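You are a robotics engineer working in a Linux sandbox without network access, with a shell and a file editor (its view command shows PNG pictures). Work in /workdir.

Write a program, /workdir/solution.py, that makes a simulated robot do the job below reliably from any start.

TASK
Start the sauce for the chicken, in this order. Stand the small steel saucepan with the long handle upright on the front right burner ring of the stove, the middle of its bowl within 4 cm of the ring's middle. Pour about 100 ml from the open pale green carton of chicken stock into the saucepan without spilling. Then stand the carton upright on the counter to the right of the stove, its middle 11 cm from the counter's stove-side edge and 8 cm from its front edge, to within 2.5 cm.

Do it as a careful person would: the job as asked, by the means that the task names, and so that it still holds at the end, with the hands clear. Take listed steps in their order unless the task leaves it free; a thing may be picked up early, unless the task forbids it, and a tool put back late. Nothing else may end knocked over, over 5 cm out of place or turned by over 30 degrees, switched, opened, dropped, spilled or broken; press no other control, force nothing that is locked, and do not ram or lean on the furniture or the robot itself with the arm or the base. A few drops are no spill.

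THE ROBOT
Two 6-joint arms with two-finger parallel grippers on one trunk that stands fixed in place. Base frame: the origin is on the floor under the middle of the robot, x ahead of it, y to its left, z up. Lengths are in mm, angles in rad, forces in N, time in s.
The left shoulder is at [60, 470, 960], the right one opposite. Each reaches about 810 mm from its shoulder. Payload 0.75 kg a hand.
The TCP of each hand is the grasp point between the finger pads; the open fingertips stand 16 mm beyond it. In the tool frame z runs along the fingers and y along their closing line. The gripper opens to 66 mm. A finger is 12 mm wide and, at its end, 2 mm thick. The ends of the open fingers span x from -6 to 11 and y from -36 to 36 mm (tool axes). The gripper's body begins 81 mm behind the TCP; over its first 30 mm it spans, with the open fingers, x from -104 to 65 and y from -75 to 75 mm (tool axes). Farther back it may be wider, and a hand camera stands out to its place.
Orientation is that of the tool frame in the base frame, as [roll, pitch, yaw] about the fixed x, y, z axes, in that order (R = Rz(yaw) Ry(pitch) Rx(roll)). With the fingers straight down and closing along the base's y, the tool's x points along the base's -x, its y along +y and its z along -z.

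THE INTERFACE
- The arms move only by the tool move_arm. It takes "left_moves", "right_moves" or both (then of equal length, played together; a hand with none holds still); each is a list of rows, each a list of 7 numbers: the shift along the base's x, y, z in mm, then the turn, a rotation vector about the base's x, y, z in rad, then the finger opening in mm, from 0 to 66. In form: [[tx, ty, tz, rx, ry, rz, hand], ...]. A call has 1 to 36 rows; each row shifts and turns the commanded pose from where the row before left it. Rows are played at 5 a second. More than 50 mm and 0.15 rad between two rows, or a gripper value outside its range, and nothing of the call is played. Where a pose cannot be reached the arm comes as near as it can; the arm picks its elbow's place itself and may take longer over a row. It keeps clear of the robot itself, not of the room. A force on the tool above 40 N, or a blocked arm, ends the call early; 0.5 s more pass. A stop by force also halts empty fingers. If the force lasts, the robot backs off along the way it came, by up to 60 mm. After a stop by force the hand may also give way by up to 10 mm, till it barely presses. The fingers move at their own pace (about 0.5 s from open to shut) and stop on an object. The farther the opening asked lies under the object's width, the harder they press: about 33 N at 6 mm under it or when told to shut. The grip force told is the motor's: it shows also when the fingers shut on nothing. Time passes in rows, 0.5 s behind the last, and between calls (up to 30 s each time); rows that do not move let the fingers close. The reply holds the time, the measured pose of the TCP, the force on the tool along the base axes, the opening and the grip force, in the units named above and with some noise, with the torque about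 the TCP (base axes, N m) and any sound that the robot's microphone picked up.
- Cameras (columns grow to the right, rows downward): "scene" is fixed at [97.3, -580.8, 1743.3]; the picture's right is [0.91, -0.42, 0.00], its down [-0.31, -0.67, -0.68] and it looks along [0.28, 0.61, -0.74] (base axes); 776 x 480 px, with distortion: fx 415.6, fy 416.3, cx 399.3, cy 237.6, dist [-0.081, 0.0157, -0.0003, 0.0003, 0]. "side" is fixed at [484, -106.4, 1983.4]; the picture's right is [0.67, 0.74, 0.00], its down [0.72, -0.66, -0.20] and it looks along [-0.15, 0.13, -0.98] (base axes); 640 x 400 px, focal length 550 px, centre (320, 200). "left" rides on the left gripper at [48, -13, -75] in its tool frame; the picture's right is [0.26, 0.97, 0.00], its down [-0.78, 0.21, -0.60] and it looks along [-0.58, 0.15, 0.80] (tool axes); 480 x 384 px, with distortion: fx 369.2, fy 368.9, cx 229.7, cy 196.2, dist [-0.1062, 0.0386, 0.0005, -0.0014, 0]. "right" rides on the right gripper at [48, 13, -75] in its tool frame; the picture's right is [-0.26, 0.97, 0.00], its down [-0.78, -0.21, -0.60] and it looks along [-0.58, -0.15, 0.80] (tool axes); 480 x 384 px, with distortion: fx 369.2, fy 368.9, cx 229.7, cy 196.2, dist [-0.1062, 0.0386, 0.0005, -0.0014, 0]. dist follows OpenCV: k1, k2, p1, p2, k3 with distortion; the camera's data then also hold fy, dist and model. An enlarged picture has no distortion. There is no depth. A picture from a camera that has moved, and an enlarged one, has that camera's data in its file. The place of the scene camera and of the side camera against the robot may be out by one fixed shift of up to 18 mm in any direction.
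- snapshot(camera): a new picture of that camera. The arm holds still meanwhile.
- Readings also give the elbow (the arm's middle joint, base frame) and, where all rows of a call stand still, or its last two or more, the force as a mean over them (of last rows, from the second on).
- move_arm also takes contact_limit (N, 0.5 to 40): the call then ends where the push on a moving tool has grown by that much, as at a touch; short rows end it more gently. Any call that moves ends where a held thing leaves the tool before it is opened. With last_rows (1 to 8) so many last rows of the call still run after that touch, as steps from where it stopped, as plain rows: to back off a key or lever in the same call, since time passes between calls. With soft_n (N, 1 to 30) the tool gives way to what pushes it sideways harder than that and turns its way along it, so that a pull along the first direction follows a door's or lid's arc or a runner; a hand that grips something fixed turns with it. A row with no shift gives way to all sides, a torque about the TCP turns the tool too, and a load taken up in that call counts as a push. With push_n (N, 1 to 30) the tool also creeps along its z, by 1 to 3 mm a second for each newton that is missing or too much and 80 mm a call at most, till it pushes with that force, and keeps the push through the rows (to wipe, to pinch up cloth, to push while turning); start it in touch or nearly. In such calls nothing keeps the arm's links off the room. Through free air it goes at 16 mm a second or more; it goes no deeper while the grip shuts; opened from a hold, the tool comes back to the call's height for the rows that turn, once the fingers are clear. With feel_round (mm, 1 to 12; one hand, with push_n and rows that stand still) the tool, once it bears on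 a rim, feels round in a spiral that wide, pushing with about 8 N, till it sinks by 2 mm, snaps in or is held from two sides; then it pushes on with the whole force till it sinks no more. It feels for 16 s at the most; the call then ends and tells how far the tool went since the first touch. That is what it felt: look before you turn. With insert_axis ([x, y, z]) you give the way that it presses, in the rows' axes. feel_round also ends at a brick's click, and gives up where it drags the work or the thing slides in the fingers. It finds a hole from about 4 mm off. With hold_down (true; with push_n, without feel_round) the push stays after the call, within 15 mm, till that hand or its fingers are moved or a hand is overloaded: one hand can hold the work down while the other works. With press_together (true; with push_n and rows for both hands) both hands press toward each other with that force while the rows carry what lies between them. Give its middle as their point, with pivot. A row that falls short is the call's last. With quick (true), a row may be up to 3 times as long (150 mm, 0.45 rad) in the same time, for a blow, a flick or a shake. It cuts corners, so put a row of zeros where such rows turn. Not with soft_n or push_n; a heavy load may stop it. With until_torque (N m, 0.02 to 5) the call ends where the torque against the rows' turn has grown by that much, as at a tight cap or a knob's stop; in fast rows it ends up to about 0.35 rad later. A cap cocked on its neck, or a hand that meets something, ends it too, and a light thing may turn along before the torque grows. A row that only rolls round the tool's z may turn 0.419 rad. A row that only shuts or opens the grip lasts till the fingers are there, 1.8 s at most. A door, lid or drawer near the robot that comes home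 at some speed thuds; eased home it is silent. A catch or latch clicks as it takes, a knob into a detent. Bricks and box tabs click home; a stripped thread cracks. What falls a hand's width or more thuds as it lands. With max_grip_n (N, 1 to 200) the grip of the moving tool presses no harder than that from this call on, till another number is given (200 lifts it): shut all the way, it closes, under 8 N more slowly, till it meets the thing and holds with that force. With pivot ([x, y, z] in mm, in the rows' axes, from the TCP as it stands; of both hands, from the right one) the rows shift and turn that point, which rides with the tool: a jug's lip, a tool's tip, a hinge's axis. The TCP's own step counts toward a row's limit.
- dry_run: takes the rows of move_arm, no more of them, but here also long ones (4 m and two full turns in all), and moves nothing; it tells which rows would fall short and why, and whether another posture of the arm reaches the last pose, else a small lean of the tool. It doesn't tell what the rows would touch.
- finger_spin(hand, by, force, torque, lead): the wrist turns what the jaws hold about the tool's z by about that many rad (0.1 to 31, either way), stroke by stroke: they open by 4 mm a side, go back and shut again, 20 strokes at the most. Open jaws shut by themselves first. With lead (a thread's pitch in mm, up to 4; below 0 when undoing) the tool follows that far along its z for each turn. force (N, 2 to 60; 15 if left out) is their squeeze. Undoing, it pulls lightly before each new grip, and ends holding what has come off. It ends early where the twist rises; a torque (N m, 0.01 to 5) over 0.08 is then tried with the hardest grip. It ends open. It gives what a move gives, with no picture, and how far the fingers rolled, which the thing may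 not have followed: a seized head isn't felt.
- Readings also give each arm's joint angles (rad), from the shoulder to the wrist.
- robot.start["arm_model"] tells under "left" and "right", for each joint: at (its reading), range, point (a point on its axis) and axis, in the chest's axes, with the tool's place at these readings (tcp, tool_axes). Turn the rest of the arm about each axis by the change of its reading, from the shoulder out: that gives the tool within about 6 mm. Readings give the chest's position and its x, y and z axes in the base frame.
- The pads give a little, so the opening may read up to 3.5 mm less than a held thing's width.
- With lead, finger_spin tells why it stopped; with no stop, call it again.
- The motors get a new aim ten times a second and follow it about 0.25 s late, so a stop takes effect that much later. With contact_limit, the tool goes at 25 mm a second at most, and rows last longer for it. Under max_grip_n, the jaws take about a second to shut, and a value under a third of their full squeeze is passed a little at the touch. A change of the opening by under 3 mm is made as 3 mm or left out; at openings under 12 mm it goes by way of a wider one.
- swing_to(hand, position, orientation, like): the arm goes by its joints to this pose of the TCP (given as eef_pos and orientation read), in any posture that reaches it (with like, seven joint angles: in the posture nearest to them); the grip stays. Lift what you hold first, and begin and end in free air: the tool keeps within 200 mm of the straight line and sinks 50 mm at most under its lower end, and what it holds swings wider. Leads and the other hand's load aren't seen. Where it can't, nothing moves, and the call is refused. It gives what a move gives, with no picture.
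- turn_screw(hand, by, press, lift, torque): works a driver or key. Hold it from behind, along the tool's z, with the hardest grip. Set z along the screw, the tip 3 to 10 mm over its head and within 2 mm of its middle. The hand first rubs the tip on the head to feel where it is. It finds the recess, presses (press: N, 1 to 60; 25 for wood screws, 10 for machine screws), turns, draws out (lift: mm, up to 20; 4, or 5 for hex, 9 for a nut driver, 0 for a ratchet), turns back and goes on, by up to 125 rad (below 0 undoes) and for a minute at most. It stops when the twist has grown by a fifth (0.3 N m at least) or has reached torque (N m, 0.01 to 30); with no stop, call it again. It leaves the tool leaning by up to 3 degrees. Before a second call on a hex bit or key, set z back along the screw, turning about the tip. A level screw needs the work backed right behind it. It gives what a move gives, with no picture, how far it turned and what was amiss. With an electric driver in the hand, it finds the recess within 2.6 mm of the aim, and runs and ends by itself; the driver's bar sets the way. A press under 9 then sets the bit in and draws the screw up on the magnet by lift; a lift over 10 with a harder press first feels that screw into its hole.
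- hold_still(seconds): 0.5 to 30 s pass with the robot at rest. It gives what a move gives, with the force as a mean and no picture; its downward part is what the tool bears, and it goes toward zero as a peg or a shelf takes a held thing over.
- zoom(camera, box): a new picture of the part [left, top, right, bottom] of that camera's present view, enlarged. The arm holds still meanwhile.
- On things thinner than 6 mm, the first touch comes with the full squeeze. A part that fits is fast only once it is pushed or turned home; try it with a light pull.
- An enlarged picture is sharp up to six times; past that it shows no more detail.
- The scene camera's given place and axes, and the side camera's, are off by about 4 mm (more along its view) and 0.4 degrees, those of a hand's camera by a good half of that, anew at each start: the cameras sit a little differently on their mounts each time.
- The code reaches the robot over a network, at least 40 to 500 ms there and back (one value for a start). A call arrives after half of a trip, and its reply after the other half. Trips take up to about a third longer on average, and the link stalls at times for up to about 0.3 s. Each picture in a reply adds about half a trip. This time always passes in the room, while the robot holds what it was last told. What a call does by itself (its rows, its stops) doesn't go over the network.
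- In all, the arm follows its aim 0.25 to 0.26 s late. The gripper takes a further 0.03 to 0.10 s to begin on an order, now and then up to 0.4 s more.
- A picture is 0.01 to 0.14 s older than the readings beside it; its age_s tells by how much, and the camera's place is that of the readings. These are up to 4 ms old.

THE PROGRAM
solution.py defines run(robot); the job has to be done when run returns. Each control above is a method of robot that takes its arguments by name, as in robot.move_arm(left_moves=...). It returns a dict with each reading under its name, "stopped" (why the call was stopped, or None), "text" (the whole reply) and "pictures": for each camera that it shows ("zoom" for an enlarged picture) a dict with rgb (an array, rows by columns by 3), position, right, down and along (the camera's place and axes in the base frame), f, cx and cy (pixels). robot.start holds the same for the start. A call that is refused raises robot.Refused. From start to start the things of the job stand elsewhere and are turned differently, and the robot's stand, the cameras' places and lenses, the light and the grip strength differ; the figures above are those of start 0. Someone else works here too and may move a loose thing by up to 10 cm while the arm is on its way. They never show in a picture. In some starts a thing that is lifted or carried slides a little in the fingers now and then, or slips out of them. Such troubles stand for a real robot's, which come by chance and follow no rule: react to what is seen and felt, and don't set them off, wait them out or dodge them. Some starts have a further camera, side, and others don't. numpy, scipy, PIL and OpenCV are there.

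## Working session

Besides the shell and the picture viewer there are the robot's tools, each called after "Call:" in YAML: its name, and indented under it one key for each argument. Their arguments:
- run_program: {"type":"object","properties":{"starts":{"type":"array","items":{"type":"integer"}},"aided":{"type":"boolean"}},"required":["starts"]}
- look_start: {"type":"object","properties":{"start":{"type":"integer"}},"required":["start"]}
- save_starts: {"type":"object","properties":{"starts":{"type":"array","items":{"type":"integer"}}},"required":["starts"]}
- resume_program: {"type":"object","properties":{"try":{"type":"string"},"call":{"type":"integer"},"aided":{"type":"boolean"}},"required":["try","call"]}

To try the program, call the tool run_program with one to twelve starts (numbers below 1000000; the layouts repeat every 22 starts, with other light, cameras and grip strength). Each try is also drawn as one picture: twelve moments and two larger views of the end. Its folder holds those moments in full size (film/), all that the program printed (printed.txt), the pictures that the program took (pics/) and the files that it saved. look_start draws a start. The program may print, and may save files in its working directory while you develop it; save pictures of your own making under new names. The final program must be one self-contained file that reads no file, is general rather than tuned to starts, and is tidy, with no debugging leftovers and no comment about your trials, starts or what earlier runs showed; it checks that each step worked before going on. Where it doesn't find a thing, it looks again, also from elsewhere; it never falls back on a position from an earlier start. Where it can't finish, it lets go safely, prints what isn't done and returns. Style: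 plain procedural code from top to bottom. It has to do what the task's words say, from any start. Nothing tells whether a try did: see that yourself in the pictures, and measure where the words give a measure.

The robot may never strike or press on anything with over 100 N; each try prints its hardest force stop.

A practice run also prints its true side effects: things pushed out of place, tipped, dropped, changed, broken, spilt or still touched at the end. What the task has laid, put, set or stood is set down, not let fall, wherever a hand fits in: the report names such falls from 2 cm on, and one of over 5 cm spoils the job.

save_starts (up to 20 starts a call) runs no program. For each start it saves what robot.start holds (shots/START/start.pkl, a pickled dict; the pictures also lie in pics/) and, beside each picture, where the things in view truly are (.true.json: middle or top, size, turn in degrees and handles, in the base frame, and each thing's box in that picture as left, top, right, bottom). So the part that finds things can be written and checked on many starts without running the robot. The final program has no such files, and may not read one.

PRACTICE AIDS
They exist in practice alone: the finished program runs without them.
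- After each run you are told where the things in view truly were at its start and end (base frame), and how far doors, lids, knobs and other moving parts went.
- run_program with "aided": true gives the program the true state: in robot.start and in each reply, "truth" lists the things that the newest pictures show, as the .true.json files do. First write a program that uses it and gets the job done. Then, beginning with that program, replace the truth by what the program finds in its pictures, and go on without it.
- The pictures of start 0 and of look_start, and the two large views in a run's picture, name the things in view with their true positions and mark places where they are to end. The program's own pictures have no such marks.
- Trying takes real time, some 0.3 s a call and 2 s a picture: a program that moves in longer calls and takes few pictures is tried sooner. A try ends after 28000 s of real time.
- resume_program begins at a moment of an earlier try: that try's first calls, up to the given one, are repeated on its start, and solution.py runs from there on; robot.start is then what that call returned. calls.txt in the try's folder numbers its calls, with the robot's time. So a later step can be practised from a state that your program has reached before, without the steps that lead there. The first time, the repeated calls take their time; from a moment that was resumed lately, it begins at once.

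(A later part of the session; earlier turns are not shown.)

```bash
cd /workdir; ls; ls src dev runs; wc -l src/*.py; cat dev/mk.sh; cat dev/shim.py
```

```text
__pycache__
dev
pics
runs
shots
solution.py
src
start0
dev:
base.py
e1.py
e2.py
e3.py
e4.py
e5.py
e6.py
e7.py
geo.py
lib.py
m1.png
m2.png
mk.sh
mont.py
pics.py
shim.py
src_v1
summ.py
t1.py
t10.py
t11.py
t12.py
t13.py
t14.py
t2.py
t3.py
t3b.py
t5.py
t6.py
t7.py
t8.py
t9.py
v10.pkl
vis.py
x0scene.npy

runs:
003_start0
004_start0
005_start0
006_start2
007_start0
008_start0
009_start0
010_start0
011_start1
011_start3
012_start3
013_start3
014_start3

src:
p1_core.py
p2_motion.py
p3_vision.py
p4_plan.py
p5_find.py
p6_handle.py
p7_pour.py
p8_main.py
  261 src/p1_core.py
   98 src/p2_motion.py
  261 src/p3_vision.py
  154 src/p4_plan.py
  111 src/p5_find.py
   99 src/p6_handle.py
  125 src/p7_pour.py
   70 src/p8_main.py
 1179 total
#!/bin/bash
# usage: mk.sh [experiment.py]   (with the dev logger)
cd /workdir; cat src/p[1-8]*.py "$@" dev/shim.py > solution.py; python3 -m py_compile solution.py

import copy, pickle, traceback, sys
np.set_printoptions(precision=1, suppress=True, linewidth=200)
LOG=[]; NOTE=[]
def note(*a): NOTE.append(' '.join(map(str,(state['robot'].n,)+a)))
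class Spy:
    def __init__(s,r): s.r=r; s.start=r.start; s.Refused=r.Refused; s.truth={}; s.keep(r.start); s.n=0
    def keep(s,x):
        for t in x.get('truth') or []: s.truth[t['name']]=t
    def __getattr__(s,k):
        def f(**kw):
            x=getattr(s.r,k)(**kw); s.keep(x); s.n+=1
            if x.get('stopped'): note('STOP',x['stopped'])
            extra=[l for l in x['text'].split('\n') if not l.startswith(('left','right','chest','t:','taken','truth')) and 'times' not in l]
            if extra: note('TEXT',extra)
            LOG.append(dict(n=s.n,call=k,kw=kw,reply=x,tag=sys._getframe(2).f_code.co_name,reading=state.get('reading') and {a:b for a,b in state['reading'].items() if a not in('pictures','truth','text')},
                            st={a:copy.deepcopy(state[a]) for a in ('stove','pan','carton','mount','correction','load','poured') if a in state}))
            return x
        return f
def true_pose(name):
    t=state['robot'].truth.get({'stove':'front right burner','pan':'small saucepan','carton':'stock carton'}[name])
    if t is None: return None
    if name=='stove': return standing(*t['top'][:2],0)
    y=t['yaw']*DEG
    if name=='pan': return standing(t['centre'][0]-84*np.cos(y),t['centre'][1]-84*np.sin(y),y)
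    return standing(*t['centre'][:2],y+np.pi,912)
_locate=locate
def locate(view,outline,expected,spread):
    g,sh=_locate(view,outline,expected,spread); o=outline.__name__[:-8]
    T=true_pose({'ring':'stove','rim':'pan'}.get(o,o)) if o!='finger' else None
    d=g[:3] if T is None else g[:3]-T[:3,3]; a=g[3] if T is None else wrap(2*(g[3]-yaw_of(T)))/2
    note('  ',sys._getframe(1).f_code.co_name,view['camera'],o,'at' if T is None else 'err',d,f'{a/DEG:.1f}',g[4:]/DEG,f'sh {sh:.2f}')
    if LOG: LOG[-1].setdefault('fits',[]).append((o,g,sh,expected))
    return g,sh
_take=take
def take(plan):
    note('TAKE',plan['name'],plan['hand'],'cost %.1f'%plan['cost'],plan['approach'][-1][:3,2],plan['approach'][0][:3,3],plan['approach'][0][:3,2],'to yaw %.0f'%(yaw_of(plan['ending'][0])/DEG))
    _take(plan); note('  held',state['load']['grip'][:3,3],opening_now(plan['hand']),'bias',state['load']['bias'][:2,3])
_set_down=set_down
def set_down():
    a=load_now()[:3,3]; _set_down(); note('  down from',a-state['stove'][:3,3],'to',load_now()[:3,3]-state['stove'][:3,3],'tilt %.1f'%(tilt_now()/DEG))
_find=find
def find(name):
    _find(name); T=true_pose(name); S=true_pose('stove')
    if name!='stove': note('FOUND',name,state[name][:2,3]-state['stove'][:2,3],'%.0f'%(yaw_of(state[name])/DEG),'' if T is None or S is None else f'true {T[:2,3]-S[:2,3]}')
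def marked(f):
    def g(camera,guess):
        r=f(camera,guess); NOTE[-1]+=f' mark {r[2]:.2f}'
        if len(NOTE)>1 and 'fit_pan' in NOTE[-2] and ' rim ' in NOTE[-2]: NOTE.pop(-2)
        return r
    return g
fit_pan,fit_carton,fit_stove=map(marked,(fit_pan,fit_carton,fit_stove))
_bear=take_bearings
def take_bearings():
    _bear(); S=true_pose('stove'); note('STOVE',state['stove'][:2,3],'' if S is None else S[:2,3])
_floor=floor_tint
def floor_tint(view,guess):
    t=_floor(view,guess); state.setdefault('dry0',t)
    z,sc=stock_level(view,guess); NOTE.pop()
    if NOTE[-1].count(' cov 0.00') and NOTE[-2].count(' cov 0.00'): NOTE.pop()
    note(f"   t{state['reading']['t']:.0f} tilt {tilt_now()/DEG:.2f} cap {capacity(tilt_now()):.0f} cov {covered_share(t,state['dry0']):.2f} lvl {z:.1f} {sc:.2f} rim {LOG[-1]['fits'][-1][2]:.2f} prev {state['poured']:.0f} lip",apply(load_now(),(0,11,177))-state['pan'][:3,3])
    return t
_print=print
def print(*a): note('PRINT',*a); _print(*a)
_run=run
def run(robot):
    spy=Spy(robot)
    try: _run(spy)
    finally:
        pickle.dump(dict(start=robot.start,log=LOG),open('log.pkl','wb')); open('notes.txt','w').write('\n'.join(NOTE)+'\n')
```

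```bash
cd /workdir; cat src/p1*.py src/p2*.py
```

```text
"""Saucepan onto the front right ring, 100 ml of stock into it, carton onto the counter.

Lengths are in mm, angles in rad. Poses are 4 x 4 matrices in the robot's base frame.
"""
import itertools

import cv2
import numpy as np
from scipy.ndimage import gaussian_filter1d
from scipy.optimize import least_squares
from scipy.spatial.transform import Rotation

DEG = np.pi / 180
X, Y, Z = np.eye(3)

# The arm: link lengths, and the joint ranges from the shoulder to the wrist.
SHOULDER = {"left": np.array([60., 470., 960.]), "right": np.array([60., -470., 960.])}
UPPER_ARM, FOREARM, HAND, ELBOW_BEND = 305.9, 300., 200., 0.196
JOINT_LOW = np.array([-3.05, -1.81, 0.30, -3.05, -1.83, -3.05])
JOINT_HIGH = np.array([3.05, 1.22, 3.10, 3.05, 2.19, 3.05])
OPEN = 66.

# Balls (x, y, z, radius) that cover the hand, in its tool frame.
FINGER_BALLS = np.array([(2, s * y, z, r) for s in (-1, 1)
                         for y, z, r in ((35, 9, 7), (42, -25, 13), (52, -60, 20))])
PALM_BALLS = np.array([(0, -55, -98, 21), (0, 55, -98, 21), (0, -28, -110, 27), (0, 28, -110, 27),
                       (50, -13, -85, 16), (50, 13, -85, 16), (-80, 0, -108, 30),
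                       (-45, 0, -125, 22), (0, 0, -155, 40), (0, 0, -205, 48)])

# The saucepan: origin under the middle of its bowl, x along the handle.
PAN_RADIUS, PAN_HEIGHT, HANDLE_END, HANDLE_RADIUS = 77., 85., 243., 7.5
WALL_RADIUS, WALL_TOP = 71.6, 82.2
FLOOR_RADIUS, FLOOR_HEIGHT = 70.5, 5.8
FILM_ML = 42.       # so much stock just covers the floor
HANDLE_GRIP = 125.

# The carton: origin under its middle, x along its wide faces, which the fingers hold.
CARTON_HALF, CARTON_HEIGHT = np.array([45., 29.]), 165.
SPOUT_TOP, SPOUT_RADIUS = 177., 11.
CAVITY, LIP_DEPTH = np.array([88., 56., 163.]), 20.5

# The stove: origin in the middle of the front right ring, x to the back, y to the left.
WORKTOP = 912.
RINGS = ((0, 0, 103.5), (0, 0, 62), (0, 367, 83.5), (0, 367, 49.5), (262, 386, 73.5),
         (262, 386, 43.5))
COUNTER_CORNER = np.array([-160., -200.])

# The job. Things are carried LIFT above the worktop; the carton is gripped anew at STAGE.
CARTON_PLACE = COUNTER_CORNER + (80, -110)
WANTED_ML = 100.
LIFT = 27.
STAGE = COUNTER_CORNER + (60, -62)

# Room to keep clear of, round the stove: middle x, y, half sizes x, y, rounding, low, high.
WORKTOP_BLOCK = np.array([(200, 0, 375, 2000, 0, -900, 0)])
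KEEP_OUT = np.array([
    (400, 180, 310, 390, 0, 388, 900),      # microwave
    (60, 30, 0, 0, 30, 440, 900),           # its handle
    (400, -340, 321, 130, 0, 0, 325),       # espresso machine
    (77, -356, 0, 0, 67, 185, 337),         # its head
    (42, -366, 0, 12, 34, 0, 130),          # its jug
    (100, -349, 0, 10, 108, 0, 45),         # its tray
    (267, -10, 0, 40, 105, 0, 150),         # back right ring
    (200, 195, 0, 0, 60, 0, 390),           # utensil rest
    (0, -950, 260, 520, 0, 0, 45),          # things on the right counter
    (300, -950, 270, 460, 0, 0, 260),
    (300, 900, 380, 300, 0, 0, 70),         # things on the left counter
    (400, 900, 300, 300, 0, 0, 400)])

state = {}


class Trouble(Exception):
    """A step did not work."""


# ---------------------------------------------------------------- geometry

def unit(v):
    v = np.asarray(v, float)
    return v / np.maximum(np.linalg.norm(v, axis=-1, keepdims=True), 1e-9)


def wrap(angle):
    return (angle + np.pi) % (2 * np.pi) - np.pi


def pose(place=(0, 0, 0), turn=(0, 0, 0)):
    """The pose with this origin and this rotation vector."""
    result = np.eye(4)
    result[:3, :3] = cv2.Rodrigues(np.array(turn, float))[0]
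    result[:3, 3] = place
    return result


def turn(vector):
    return pose(turn=vector)


def standing(x, y, yaw, z=WORKTOP):
    return pose((x, y, z), Z * yaw)


def on_stove(place, yaw=0.):
    """An upright pose given in the stove's frame."""
    return state["stove"] @ standing(*place, yaw, 0)


def apart(a, b):
    return np.linalg.norm(a[:2, 3] - b[:2, 3])


def yaw_of(where):
    return np.arctan2(where[1, 0], where[0, 0])


def apply(where, points):
    return np.asarray(points, float) @ where[:3, :3].T + where[:3, 3]


def step_between(a, b):
    """Shift and rotation vector, along the base axes, that lead from pose a to pose b."""
    return b[:3, 3] - a[:3, 3], Rotation.from_matrix(b[:3, :3] @ a[:3, :3].T).as_rotvec()


def stepped(where, shift, spin):
    return pose(where[:3, 3] + shift, spin) @ pose(-where[:3, 3]) @ where


def line_of_poses(a, b, mm=25., rad=0.1):
    """Evenly spaced poses after a, up to b."""
    shift, spin = step_between(a, b)
    n = int(np.ceil(max(np.linalg.norm(shift) / mm, np.linalg.norm(spin) / rad, 1e-3)))
    return [stepped(a, shift * k / n, spin * k / n) for k in range(1, n + 1)]


def through(poses, mm=25., rad=0.1):
    return [p for a, b in zip(poses, poses[1:]) for p in line_of_poses(a, b, mm, rad)]


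# ---------------------------------------------------------------- reach and clearance

def tool_pose(hand, q):
    return (pose(SHOULDER[hand], Z * q[0]) @ turn(Y * (q[1] + ELBOW_BEND))
            @ pose(Z * UPPER_ARM, Y * (q[2] - ELBOW_BEND)) @ pose(Z * FOREARM, Z * q[3])
            @ turn(Y * q[4]) @ pose(Z * HAND, Z * q[5]))


def joints_for(hand, tool, near=None):
    """Joint angles for a tool pose, on the wrist's branch nearest to `near`; None out of reach."""
    wrist = tool[:3, 3] - HAND * tool[:3, 2] - SHOULDER[hand]
    d = np.linalg.norm(wrist)
    if not 130 < d < UPPER_ARM + FOREARM - 2:
        return None
    heading, lean = np.arctan2(wrist[1], wrist[0]), np.arccos(wrist[2] / d)
    upper = lean - np.arccos((UPPER_ARM ** 2 + d * d - FOREARM ** 2) / (2 * UPPER_ARM * d))
    fore = lean + np.arccos((FOREARM ** 2 + d * d - UPPER_ARM ** 2) / (2 * FOREARM * d))
    m = (turn(Z * heading) @ turn(Y * fore))[:3, :3].T @ tool[:3, :3]
    q = np.array([heading, upper - ELBOW_BEND, fore - upper + ELBOW_BEND,
                  np.arctan2(m[1, 2], m[0, 2]), np.arccos(np.clip(m[2, 2], -1, 1)),
                  np.arctan2(m[2, 1], -m[2, 0])])
    if near is not None:
        flipped = q * [1, 1, 1, 1, -1, 1] + [0, 0, 0, np.pi, 0, np.pi]
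        q = near + min(wrap(q - near), wrap(flipped - near), key=lambda v: v @ v)
    return q if (q > JOINT_LOW).all() and (q < JOINT_HIGH).all() else None


def joints_along(hand, path, q=None):
    """Joint angles along a path; None if it leaves the reach or whirls the wrist round."""
    result = []
    for tool in path:
        after = joints_for(hand, tool, q)
        if after is None or (q is not None and np.abs(after - q).max() > 0.6):
            return None
        result.append(after)
        q = after
    return np.array(result)


def ease(qs):
    """How far (rad) postures stay from the joints' ends, the full stretch and a straight wrist."""
    return min((qs - JOINT_LOW).min(), (JOINT_HIGH - qs).min(), np.abs(qs[:, 4]).min())


def placed_balls(where, balls):
    return np.column_stack([apply(where, balls[:, :3]), balls[:, 3]])


def arm_balls(hand, q):
    tool = tool_pose(hand, q)
    elbow = apply(pose(SHOULDER[hand], Z * q[0]) @ turn(Y * (q[1] + ELBOW_BEND)), Z * UPPER_ARM)
    forearm = np.linspace(apply(tool, -Z * HAND), elbow, 6)[1:]
    return np.vstack([placed_balls(tool, PALM_BALLS), placed_balls(tool, FINGER_BALLS),
                      np.column_stack([forearm, np.full(5, 42)])])


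def handle_height(along):
    return 85. + (along - 182.) * 0.13


def handle_balls():
    return np.array([(r, 0, handle_height(r), 10) for r in np.linspace(90, HANDLE_END - 5, 8)])


def pan_balls():
    bowl = [(42 * np.cos(a), 42 * np.sin(a), 42, 36) for a in np.arange(8) * np.pi / 4]
    return np.vstack([bowl, handle_balls()])


def carton_balls():
    body = [(x, y, z, 14) for x in (-34, 0, 34) for y in (-18, 18) for z in np.linspace(11, 154, 6)]
    return np.array(body + [(0, 0, SPOUT_TOP - 10, 15)])


def pan_blocks(pan):
    handle = [(x, 0, 0, 0, 12, z - 12, z + 10) for x, _, z, _ in handle_balls()]
    return pan, np.array([(0, 0, 0, 0, PAN_RADIUS, 0, PAN_HEIGHT)] + handle)


def carton_blocks(carton):
    return carton, np.array([(0, 0, *CARTON_HALF, 0, 0, CARTON_HEIGHT),
                             (0, 0, 0, 0, 14, 0, SPOUT_TOP)])


def surroundings(but=None, worktop=True):
    """The obstacles; whatever has not been found is taken to be anywhere."""
    feet = [(x, y, 0, 0, 85, 800, 1000) for x, y, _ in SHOULDER.values()]
    obstacles = [(np.eye(4), np.array(feet + [(-100, 0, 290, 650, 0, 0, 845)]))]
    if state["stove"] is None:
        return obstacles + [(np.eye(4), np.array([(800, 0, 500, 2000, 0, 0, 2000)]))]
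    obstacles.append((state["stove"], np.vstack([KEEP_OUT] + [WORKTOP_BLOCK] * worktop)))
    for name, blocks in (("pan", pan_blocks), ("carton", carton_blocks)):
        if state[name] is None:
            obstacles.append((state["stove"], WORKTOP_BLOCK + (0, 0, 0, 0, 0, 0, SPOUT_TOP)))
        elif name != but:
            obstacles.append(blocks(state[name]))
    return obstacles


def clearance(balls, obstacles):
    """The least gap between balls and obstacles, each of which is a pose and its blocks."""
    least = np.inf
    for where, blocks in obstacles:
        p = apply(np.linalg.inv(where), balls[:, :3])[:, None]
        d = np.abs(p[..., :2] - blocks[:, :2]) - blocks[:, 2:4]
        flat = np.linalg.norm(np.maximum(d, 0), axis=-1) + np.minimum(d.max(-1), 0) - blocks[:, 4]
        high = np.maximum(blocks[:, 5] - p[..., 2], p[..., 2] - blocks[:, 6])
        gap = (np.hypot(np.maximum(flat, 0), np.maximum(high, 0))
               + np.minimum(np.maximum(flat, high), 0))
        least = min(least, (gap - balls[:, 3:]).min())
    return least


def arm_clearance(hand, qs, obstacles):
    return clearance(np.vstack([arm_balls(hand, q) for q in qs]), obstacles)


def load_clearance(places, balls, obstacles):
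    return clearance(np.vstack([placed_balls(p, balls) for p in places]), obstacles)


# ---------------------------------------------------------------- moving

def tool_now(hand):
    reading = state["reading"]
    spin = Rotation.from_euler("xyz", reading[hand + "_orientation"]).as_rotvec()
    return pose(reading[hand + "_eef_pos"], spin)


def joints_now(hand):
    q = np.delete(np.array(state["reading"][hand + "_joint angles"], float), 2)
    return q * [-1, 1, 1, -1, 1, -1] if hand == "left" else q


def opening_now(hand):
    return state["reading"][hand + "_gripper_width"]


def play(hand, steps, **options):
    """Play (shift, turn) steps; False if the robot stopped before their end."""
    rows = [[*map(float, shift), *map(float, spin), state["grip"][hand]] for shift, spin in steps]
    for first in range(0, len(rows), 36):
        moves = {hand + "_moves": rows[first:first + 36]}
        state["reading"] = state["robot"].move_arm(**moves, **options)
        if state["reading"]["stopped"]:
            return False
    return True


def rest(hand, rows=1, **options):
    return play(hand, [(np.zeros(3), np.zeros(3))] * rows, **options)


def move(hand, poses, mm=25., rad=0.1, **options):
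    """Go in straight lines through the poses; False if the robot stopped on the way."""
    path = [tool_now(hand)]
    path += through(path + list(poses), mm, rad)
    return play(hand, [step_between(a, b) for a, b in zip(path, path[1:])], **options)


def follow(hand, poses, mm, rad, going_well=lambda: True):
    """Like move, but in short calls, each of which makes up for the lag of the one before."""
    path = through([tool_now(hand)] + list(poses), mm, rad)
    for first in range(0, len(path), 4):
        if not (move(hand, path[first:first + 4], 1.5 * mm, 1.5 * rad) and going_well()):
            return False
    return True


def settle(hand, tool, within=1.5, tries=3):
    """Take out what the soft joints lag behind a pose."""
    for _ in range(tries):
        shift, spin = step_between(tool_now(hand), tool)
        miss = np.linalg.norm(shift)
        if (miss < within and np.linalg.norm(spin) < 0.008) or miss > 30:
            break
        spin *= min(1, 0.1 / max(np.linalg.norm(spin), 1e-6))
        play(hand, [(0.7 * shift, 0.7 * spin), (np.zeros(3), np.zeros(3))])


def set_grip(hand, opening, **options):
    state["grip"][hand] = float(opening)
    rest(hand, 3, **options)
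    return opening_now(hand)


def home_joints(heading=0., roll=0.):
    return np.array([heading, -0.85, 2.0, 0., 1.9, roll])


def travel(hand, goal):
    """Take the empty hand to the posture `goal` through free air, drawing back first if need be."""
    start, obstacles = joints_now(hand), surroundings()
    risen = [joints_for(hand, pose(Z * 60) @ tool_pose(hand, q), q) for q in (start, goal)]
    leaving = [[]] + [[q] for q in (risen[0], home_joints(start[0], start[5])) if q is not None]
    coming = [[]] + [[q] for q in (risen[1], home_joints(goal[0], goal[5])) if q is not None]
    best = None
    for first, last in itertools.product(leaving, coming):
        stops = [start] + first + last + [goal]
        qs = np.vstack([np.linspace(a, b, int(np.abs(b - a).max() / 0.06) + 2)[1:]
                        for a, b in zip(stops, stops[1:])])
        gaps = np.array([clearance(arm_balls(hand, q), obstacles) for q in qs])
        merit = min(gaps.min(), 40) - 0.05 * np.maximum(40 - gaps, 0).sum() - 0.05 * len(qs)
        if best is None or merit > best[0]:
            best = merit, qs, gaps
    _, qs, gaps = best
    if gaps.min() < min(0, gaps[0] - 3):
        raise Trouble(f"there is no free way for the {hand} hand")
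    if not move(hand, [tool_pose(hand, q) for q in qs[::-2][::-1]], mm=48., rad=0.14):
        raise Trouble(f"the {hand} hand met something on its way")
    settle(hand, tool_pose(hand, goal), within=6., tries=1)


def draw_back():
    for hand in SHOULDER:
        if np.abs(joints_now(hand) - home_joints()).max() > 0.15:
            travel(hand, home_joints())
```

```bash
cd /workdir; cat src/p3*.py src/p4*.py
```

```text
# ---------------------------------------------------------------- pictures

def camera_pose(picture):
    u, _, vt = np.linalg.svd(np.column_stack([picture[k] for k in ("right", "down", "along")]))
    result = pose(picture["position"])
    result[:3, :3] = u @ vt
    return result


def project(view, points):
    seen = apply(np.linalg.inv(view["eye"]), points)
    x, y = np.moveaxis(np.clip(seen[..., :2] / np.maximum(seen[..., 2:], 5), -1.5, 1.5), -1, 0)
    k1, k2, p1, p2, k3 = view.get("dist", np.zeros(5))
    r2 = x * x + y * y
    k = 1 + r2 * (k1 + r2 * (k2 + r2 * k3))
    u = view["cx"] + view["f"] * (x * k + 2 * p1 * x * y + p2 * (r2 + 2 * x * x))
    v = view["cy"] + view.get("fy", view["f"]) * (y * k + p1 * (r2 + 2 * y * y) + 2 * p2 * x * y)
    return np.stack([u, v], -1) - 0.5


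def sample(image, pixels):
    """The image's values at any array of pixel places; zero outside it."""
    flat = np.asarray(pixels, np.float32).reshape(-1, 2)
    padded = np.pad(flat, ((0, -len(flat) % 2048), (0, 0))).reshape(-1, 2048, 2)
    values = cv2.remap(image, padded, None, cv2.INTER_LINEAR).reshape(-1, *image.shape[2:])
    return values[:len(flat)].reshape(*pixels.shape[:-1], *image.shape[2:])


def finger_hull(side, opening):
    inner = opening / 2 - 2
    return np.array([(x, side * (inner + y), z) for z, xs, ys in
                     ((18, (-3, 12), (0, 6)), (-45, (-16, 30), (0, 30))) for x in xs for y in ys])


def as_view(camera, picture):
    """A picture with its camera's corrected pose, and the part that the fingers leave free."""
    view = dict(picture, camera=camera, eye=camera_pose(picture) @ state["correction"][camera])
    view["image"] = cv2.GaussianBlur(picture["rgb"].astype(np.float32), (0, 0), 0.8)
    view["free"] = np.ones(picture["rgb"].shape[:2], np.float32)
    view["pivot"] = view["eye"][:3, 3]
    if camera in SHOULDER:
        tool = camera_pose(picture) @ np.linalg.inv(state["mount"][camera])
        view["pivot"] = tool[:3, 3]
        for side in (-1, 1):
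            hull = project(view, apply(tool, finger_hull(side, opening_now(camera))))
            cv2.fillConvexPoly(view["free"], cv2.convexHull(hull.astype(np.int32)), 0)
    return view


def look(camera, points=None):
    """A new picture; with points, an enlarged one of the part that holds them."""
    robot = state["robot"]
    if points is not None:
        whole = robot.start["pictures"][camera]
        eye = tool_now(camera) @ state["mount"][camera] if camera in SHOULDER else camera_pose(whole)
        pixels = project(dict(whole, eye=eye @ state["correction"][camera]), points)
        size = whole["rgb"].shape[1::-1]
        low, high = np.clip(pixels.min(0), 0, size), np.clip(pixels.max(0), 0, size)
        if (high - low).min() > 20:
            reply = robot.zoom(camera=camera, box=[int(v) for v in (*low, *high)])
            return as_view(camera, reply["pictures"]["zoom"])
    return as_view(camera, robot.snapshot(camera=camera)["pictures"][camera])


# ---------------------------------------------------------------- fitting outlines to pictures
# A guess has seven numbers: an upright thing's place and yaw, and the turn by which the camera
# (for a hand's camera, the whole hand) is off its reading.

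def guess_of(where, error=(0, 0, 0)):
    return np.r_[where[:3, 3], yaw_of(where), error]


def pose_of(guess):
    return pose(guess[:3], Z * guess[3])


def eye_in(view, guess):
    """The camera's pose in the frame of the guessed thing."""
    eye = pose(view["pivot"], guess[4:]) @ pose(-view["pivot"]) @ view["eye"]
    return np.linalg.inv(pose_of(guess)) @ eye


def as_read(guess, offset):
    """The reading at which the hand truly has the pose `offset` in the guessed thing's frame."""
    return stepped(pose_of(guess) @ offset, np.zeros(3), -guess[4:])


def drawn(view, guesses, points):
    """The pixels of a thing's points for each guess."""
    guesses = np.atleast_2d(guesses)
    undo = Rotation.from_rotvec(-guesses[:, 4:])
    axes = (undo * Rotation.from_rotvec(guesses[:, 3:4] * Z)).as_matrix()
    origin = undo.apply(guesses[:, :3] - view["pivot"]) + view["pivot"]
    return project(view, points @ axes.transpose(0, 2, 1) + origin[:, None])


def direction_field(view, thin):
    """At each pixel the doubled angle of its edge, or thin bright line, weighted by its clearness."""
    if ("field", thin) not in view:
        image = np.sqrt(view["image"] + 10)
        if thin:
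            xx, yy, xy = (cv2.Sobel(image.mean(-1), -1, *d) for d in ((2, 0), (0, 2), (1, 1)))
            field = np.dstack([xx - yy, 2 * xy]) * ((xx + yy < 0) / (np.hypot(xx - yy, 2 * xy) + 1))[..., None]
        else:
            gx, gy = (cv2.Sobel(image, -1, *d) for d in ((1, 0), (0, 1)))
            xx, yy, xy = (gx * gx).sum(-1), (gy * gy).sum(-1), (gx * gy).sum(-1)
            field = np.dstack([yy - xx, -2 * xy]) / (xx + yy + 6)[..., None]
        view["field", thin] = field * view["free"][..., None]
    return view["field", thin]


def agreement(view, outline, guesses, blur, every=1):
    """How well, from -1 to 1, the outline runs along the picture's edges for each guess."""
    field = cv2.GaussianBlur(direction_field(view, outline is ring_outline), (0, 0), max(blur, 0.7))
    curves = [curve[::every] for curve in outline(eye_in(view, guesses.mean(0))[:3, 3])]
    inner = np.concatenate([np.arange(len(curve)) > 0 for curve in curves])[1:]
    scores = []
    for part in np.array_split(guesses, len(guesses) // 1000 + 1):
        pixels = drawn(view, part, np.vstack(curves)).astype(np.float32)
        u, v = np.moveaxis(unit(np.diff(pixels, axis=1)[:, inner]), -1, 0)
        edges = sample(field, pixels[:, 1:][:, inner])
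        scores.append((edges[..., 0] * (u * u - v * v) + edges[..., 1] * 2 * u * v).mean(1))
    return np.concatenate(scores)


def search(view, outline, expected, spread, count=2500):
    """The guess near the expected one that fits best, by narrowing down a cloud of guesses."""
    random, points = np.random.default_rng(0), np.vstack(outline(eye_in(view, expected)[:3, 3]))
    moved = drawn(view, expected + np.diag(spread), points) - drawn(view, expected, points)
    unsure = np.median(np.linalg.norm(moved, axis=-1), axis=1).max()
    guesses = expected + spread * random.normal(size=(count, 7))
    for step in 0.12 * 0.62 ** np.arange(7):
        merit = agreement(view, outline, guesses, step * unsure)
        merit *= np.exp(-0.01 * (((guesses - expected) / spread) ** 2).sum(1))
        best = guesses[np.argsort(-merit)[:count // 25]]
        mixed = random.choice(best, (3, count // 2))
        scatter = 0.35 * (mixed[1] - mixed[2]) + step * spread * random.normal(size=mixed[0].shape)
        guesses = np.vstack([best, mixed[0] + scatter])
    return best[0]


def trace(view, pixels, reach, thin):
    """Search across a drawn curve for the edge, or the thin bright line, that it stands for."""
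    normal = unit(np.gradient(pixels, axis=0)) @ [[0, 1], [-1, 0]]
    offsets = np.arange(-reach - 3, reach + 3.1, 0.5)
    across = pixels[:, None] + offsets[:, None] * normal[:, None]
    colour, free = sample(view["image"], across), sample(view["free"], across) > 0.99
    if thin:
        grey = colour.mean(-1)
        strength = 2 * np.maximum(grey[:, 6:-6] - np.maximum(grey[:, :-12], grey[:, 12:]), 0)
    else:
        strength = np.linalg.norm(colour[:, 8:-4] - colour[:, 4:-8], axis=-1)
    strength, offsets = np.sqrt(strength) * (free[:, :-12] & free[:, 12:]), offsets[6:-6]
    backed = strength + 2 * gaussian_filter1d(strength, 2, axis=0, mode="nearest")
    best = (backed * np.exp(-0.25 * (offsets / reach) ** 2)).argmax(1).clip(1, len(offsets) - 2)
    before, peak, after = (strength[np.arange(len(best)), best + k] for k in (-1, 0, 1))
    fine = np.clip(0.5 * (after - before) / np.maximum(2 * peak - before - after, 1e-3), -1, 1)
    in_view = free[:, free.shape[1] // 2]
    found = pixels + normal * (offsets[best] + 0.5 * fine)[:, None]
    return found, normal, np.clip(peak ** 2 / 12 - 0.3, 0, 1) * in_view, in_view


def refine(view, outline, guess, expected, spread):
    """Lay an outline exactly on the edges near it; also gives the share of it that lies on one."""
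    for reach in (4, 3, 2):
        curves = outline(eye_in(view, guess)[:3, 3])
        traced = [trace(view, drawn(view, guess, curve)[0], reach, outline is ring_outline)
                  for curve in curves]
        found, normal, weight, in_view = map(np.concatenate, zip(*traced))

        def gaps(guess):
            return ((drawn(view, guess, np.vstack(curves))[0] - found) * normal).sum(1)

        for scale in (reach / 2, reach / 3):
            trust = 0.5 * weight / np.hypot(1, gaps(guess) / scale)
            guess = least_squares(lambda g: np.r_[trust * gaps(g), (g - expected) / spread], guess,
                                  x_scale=spread, max_nfev=4).x
    (u, v), edges = normal.T, sample(direction_field(view, outline is ring_outline), found)
    along = edges[:, 0] * (v * v - u * u) - edges[:, 1] * 2 * u * v
    on_edge = (np.abs(gaps(guess)) < 1.3) & (along > 0.35)
    return guess, on_edge.sum() / max(in_view.sum(), 0.4 * len(in_view))


def locate(view, outline, expected, spread):
    """The best guess within about `spread` of the expected one, and its share on edges."""
    spread = np.maximum(spread, 1e-5)
    return refine(view, outline, search(view, outline, expected, spread), expected, spread)


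def likely_places(view, outline, middle, half, yaws, count):
    """The best few separate guesses from a sweep over a patch of the worktop."""
    step = 5.
    xs, ys = np.meshgrid(*[np.arange(m - h, m + h + 1, step) for m, h in zip(middle, half)])
    blur = 0.4 * step * view["f"] / np.linalg.norm(view["eye"][:3, 3] - (*middle[:2], WORKTOP))
    guesses, scores = [], []
    for yaw in yaws:
        guesses.append(np.tile(guess_of(standing(0, 0, yaw)), (xs.size, 1)))
        guesses[-1][:, :2] = np.column_stack([xs.ravel(), ys.ravel()])
        scores.append(agreement(view, outline, guesses[-1], blur, every=2))
    guesses, scores, chosen = np.vstack(guesses), np.concatenate(scores), []
    for _ in range(count):
        chosen.append(guesses[scores.argmax()])
        scores[np.linalg.norm(guesses[:, :2] - chosen[-1][:2], axis=1) < 16] = -1
    return chosen


# ---------------------------------------------------------------- outlines, as seen from `eye`

def line(a, b, n):
    return np.array(a, float) + np.linspace(0.04, 0.96, n)[:, None] * np.subtract(b, a)


def arc(radius, height, n, middle=0., half=3.1):
    t = middle + np.linspace(-half, half, n)
    return np.column_stack([radius * np.cos(t), radius * np.sin(t), np.full(n, height)])


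def ring_outline(eye):
    return [arc(radius, 0, int(0.8 * radius)) + (x, y, 0) for x, y, radius in RINGS]


def rim_outline(eye):
    return [arc(PAN_RADIUS, PAN_HEIGHT, 90), arc(WALL_RADIUS, WALL_TOP, 90)]


def handle_outline(eye):
    axis = line((100, 0, handle_height(100)), (HANDLE_END, 0, handle_height(HANDLE_END)), 40)
    across = HANDLE_RADIUS * unit(np.cross(axis[-1] - axis[0], eye - axis[0]))
    return [axis + across, axis - across]


def pan_outline(eye):
    return rim_outline(eye) + handle_outline(eye)


def carton_outline(eye):
    """The carton's silhouette, and the mouth of its spout."""
    corners = CARTON_HALF * [(1, 1), (-1, 1), (-1, -1), (1, -1)]
    facing = [eye[1] > CARTON_HALF[1], eye[0] < -CARTON_HALF[0],
              eye[1] < -CARTON_HALF[1], eye[0] > CARTON_HALF[0]]
    curves = [arc(SPOUT_RADIUS, SPOUT_TOP, 24)] if eye[2] > SPOUT_TOP + 15 else []
    for k in range(4):
        a, b = corners[k], corners[(k + 1) % 4]
        if facing[k]:
            curves.append(line((*a, 0), (*b, 0), 12))
        if facing[k] != (eye[2] > CARTON_HEIGHT):
            curves.append(line((*a, CARTON_HEIGHT), (*b, CARTON_HEIGHT), 24))
        if facing[k] != facing[k - 1]:
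            curves.append(line((*a, 0), (*a, CARTON_HEIGHT), 40))
    return curves


def finger_outline(eye):
    """The right hand's open fingers, in its tool frame."""
    far, near = 1 - OPEN / 2, 1 + OPEN / 2
    edges = [((9.7, far, 16), (20.7, far, -20), 30), ((9.7, near, 16), (17, near + 9.6, -15), 25)]
    for y in (far, near):
        edges += [((9.7, y, 16), (-0.5, y, 16), 10), ((-0.5, y, 16), (-10.7, y, -35), 40)]
    return [line(*edge) for edge in edges]


# ---------------------------------------------------------------- choosing views, grips and ways
# An approach is a list of tool poses in a thing's frame. From the first two the hand looks at the
# thing, then it comes straight down; the last is the grip.

def plan_view(hand, target, headings, slopes, distances, obstacles=()):
    """A posture from which the hand's camera looks at a point; earlier choices are preferred."""
    obstacles = surroundings() + list(obstacles)
    above_fingers = turn(np.cross(unit((0.03, -0.12, 1)), Z)) @ np.linalg.inv(state["mount"][hand])
    options = []
    for choice in itertools.product(*map(enumerate, (headings, slopes, distances))):
        ranks, (heading, slope, distance) = zip(*choice)
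        sight = pose(target, Z * heading * DEG) @ turn(Y * (90 + slope) * DEG) @ pose(-Z * distance)
        for roll in np.arange(-3, 4) * 0.5:
            q = joints_for(hand, sight @ turn(Z * (roll - np.pi / 2)) @ above_fingers)
            if q is not None:
                cost = 0.3 * sum(ranks) + 0.15 * abs(roll) + 6 * max(0, 0.25 - ease(q[None]))
                options.append((cost, q))
    for _, q in sorted(options, key=lambda option: option[0]):
        if arm_clearance(hand, [q], obstacles) > 30:
            return q
    return None


def handle_approaches():
    """Approaches to the pan's handle with their costs; a slanting grip lets the pan droop least."""
    approaches = []
    for pitch, roll, flip in itertools.product((45, 55, 30, 15, 0, -15, -30, -45),
                                               (0, -15, 15, -30, 30), (0, 180)):
        if flip or pitch >= 30:
            grip = (pose((HANDLE_GRIP, 0, handle_height(HANDLE_GRIP)), X * roll * DEG)
                    @ turn(Y * (180 + pitch) * DEG) @ turn(Z * flip * DEG))
            cost = abs(abs(pitch) - 43) / 50 + abs(roll) / 40
            approaches.append((cost, [pose(Z * z) @ grip for z in (100, 55, 0)]))
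    return approaches


def carton_approaches():
    """Approaches to the top of the carton's wide faces, with their costs."""
    approaches = []
    for pitch, (cost, back, side) in itertools.product((50, 65, 80), (
            (0, -50, 25), (0, -50, -25), (0.3, -20, 25), (0.3, -20, -25), (0.6, 10, 0))):
        grip = pose((10, 0, 137), Y * (90 + pitch) * DEG)
        shifts = (back, side, 80), (-4, 0, 55), (0, 0, 0)
        approaches.append((cost + (pitch - 50) / 40, [pose(shift) @ grip for shift in shifts]))
    return approaches


def pouring_grip():
    return pose((-12, 0, 100), Y * 108 * DEG)


def tilted_carton(pan, heading, tilt):
    """The carton's pose as it tilts to its left; from 40 degrees on its lip is over the pan."""
    angles = np.array([0, 25, 45, 55, 65, 80]) * DEG
    back = np.interp(tilt, angles, [125, 85, 38, 30, 28, 25])
    height = np.interp(tilt, angles, [210, 210, 202, 192, 180, 160])
    return (standing(*pan[:2, 3], heading) @ pose((-12, -back, height), -X * tilt)
            @ pose((0, -SPOUT_RADIUS, -SPOUT_TOP)))


def pouring_goals(pan):
    """The easiest headings to pour from, each as a cost and the carton's poses as it tilts."""
    grip, obstacles, goals = pouring_grip(), surroundings(but="carton"), []
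    for heading in np.arange(-48, 80, 6) * DEG:
        places = [tilted_carton(pan, heading, tilt * DEG) for tilt in range(0, 113, 8)]
        qs = joints_along("right", [place @ grip for place in places])
        if qs is not None:
            gap = min(arm_clearance("right", qs, obstacles),
                      load_clearance(places, carton_balls(), obstacles))
            if gap > 6:
                goals.append((8 * max(0, 0.35 - ease(qs)) + max(0, 25 - gap) / 8, places))
    return sorted(goals, key=lambda goal: goal[0])[:5]


def standing_goals(place, costs, rise):
    """Goals at a place in the stove's frame, for yaws in degrees with their costs."""
    return [(cost, [pose(Z * z) @ on_stove(place, yaw * DEG) for z in (0, rise / 2, rise)])
            for yaw, cost in costs]


def way_between(start, end, turned, lead, bow):
    """Poses of a lifted thing: with lead 1 it turns first, with -1 last; it bows to the robot."""
    way = []
    for s in np.linspace(0, 1, 17):
        spin, shift = s + lead * min(s, 1 - s), s - lead * min(s, 1 - s)
        x, y = start[:2, 3] + shift * (end - start)[:2, 3] - (bow * np.sin(np.pi * s), 0)
        way.append(standing(x, y, yaw_of(start) + spin * turned, WORKTOP + LIFT))
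    return way


def plan_move(name, starts, approaches, goals, hands=("right",), q=None):
    """The easiest way to take a thing from one of its poses to one of the goals; None if none."""
    balls = pan_balls() if name == "pan" else carton_balls()
    obstacles, ways = surroundings(but=name, worktop=False), []
    for start, (cost, ending), lead, bow in itertools.product(starts, goals, (0, 1, -1), (0, 40)):
        at_first = load_clearance([pose(Z * LIFT) @ start], balls, obstacles)
        for turned in (yaw_of(ending[0]) - yaw_of(start)) % (2 * np.pi) - np.array([0, 2 * np.pi]):
            if abs(turned) < 4.2:
                way = way_between(start, ending[0], turned, lead, bow)
                gap = load_clearance(way, balls, obstacles)
                if gap > min(12, at_first - 2):
                    extra = 0.1 * abs(turned) + bow / 200 + max(0, 45 - gap) / 30
                    ways.append((cost + extra, start, way, ending))
    options = []
    for hand, first, (cost, approach) in itertools.product(hands, starts, approaches):
        qs = joints_along(hand, through([first @ p for p in approach[:1] + approach], 40, 0.2), q)
        if qs is not None:
            options += [(cost + way_cost, hand, approach, qs, start, way, ending)
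                        for way_cost, start, way, ending in ways if start is first]
    obstacles, best = surroundings(but=name), None
    for cost, hand, approach, qs, start, way, ending in sorted(options, key=lambda o: o[0]):
        if best and cost >= best["cost"]:
            break
        if joints_for(hand, ending[0] @ approach[-1], qs[-1]) is None:
            continue
        onward = joints_along(hand, [place @ approach[-1] for place in way + ending], qs[-1])
        if onward is not None:
            qs = np.vstack([qs, onward])
            gap = arm_clearance(hand, qs, obstacles)
            cost += 8 * max(0, 0.25 - ease(qs)) + max(0, 35 - gap) / 15
            if gap > 6 and not (best and cost >= best["cost"]):
                best = dict(cost=cost, name=name, hand=hand, approach=approach, qs=qs,
                            start=start, way=way, ending=ending)
    return best


def both_ways_round(carton):
    return [carton, carton @ turn(Z * np.pi)]


def plan_pan_to_ring():
    """The handle is left pointing away from the carton's side, and over the stove if it can be."""
    yaws = [(yaw, abs(yaw - 105) / 120) for yaw in (75, 90, 110, 130, 150, 170, 190)]
    return plan_move("pan", [state["pan"]], handle_approaches(), standing_goals((0, 0), yaws, 50), SHOULDER)


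def plan_pouring(carton, goals):
    approaches = [(cost, poses + [pouring_grip()]) for cost, poses in carton_approaches()]
    return plan_move("carton", both_ways_round(carton), approaches, goals)


def plan_carton_to_stage(goals):
    """To a pose at the counter's corner from which the carton can be taken for pouring."""
    pours = [(yaw, plan_pouring(on_stove(STAGE, yaw * DEG), goals)) for yaw in range(-30, 61, 15)]
    yaws = [(yaw, pour["cost"]) for yaw, pour in pours if pour]
    return plan_move("carton", both_ways_round(state["carton"]), carton_approaches(),
                     standing_goals(STAGE, yaws, 55))


def plan_carton_to_place(starts, approaches, rise, q=None):
    yaws = [(yaw, abs(yaw) / 150) for yaw in range(-45, 106, 15)]
    return plan_move("carton", starts, approaches, standing_goals(CARTON_PLACE, yaws, rise), q=q)
```

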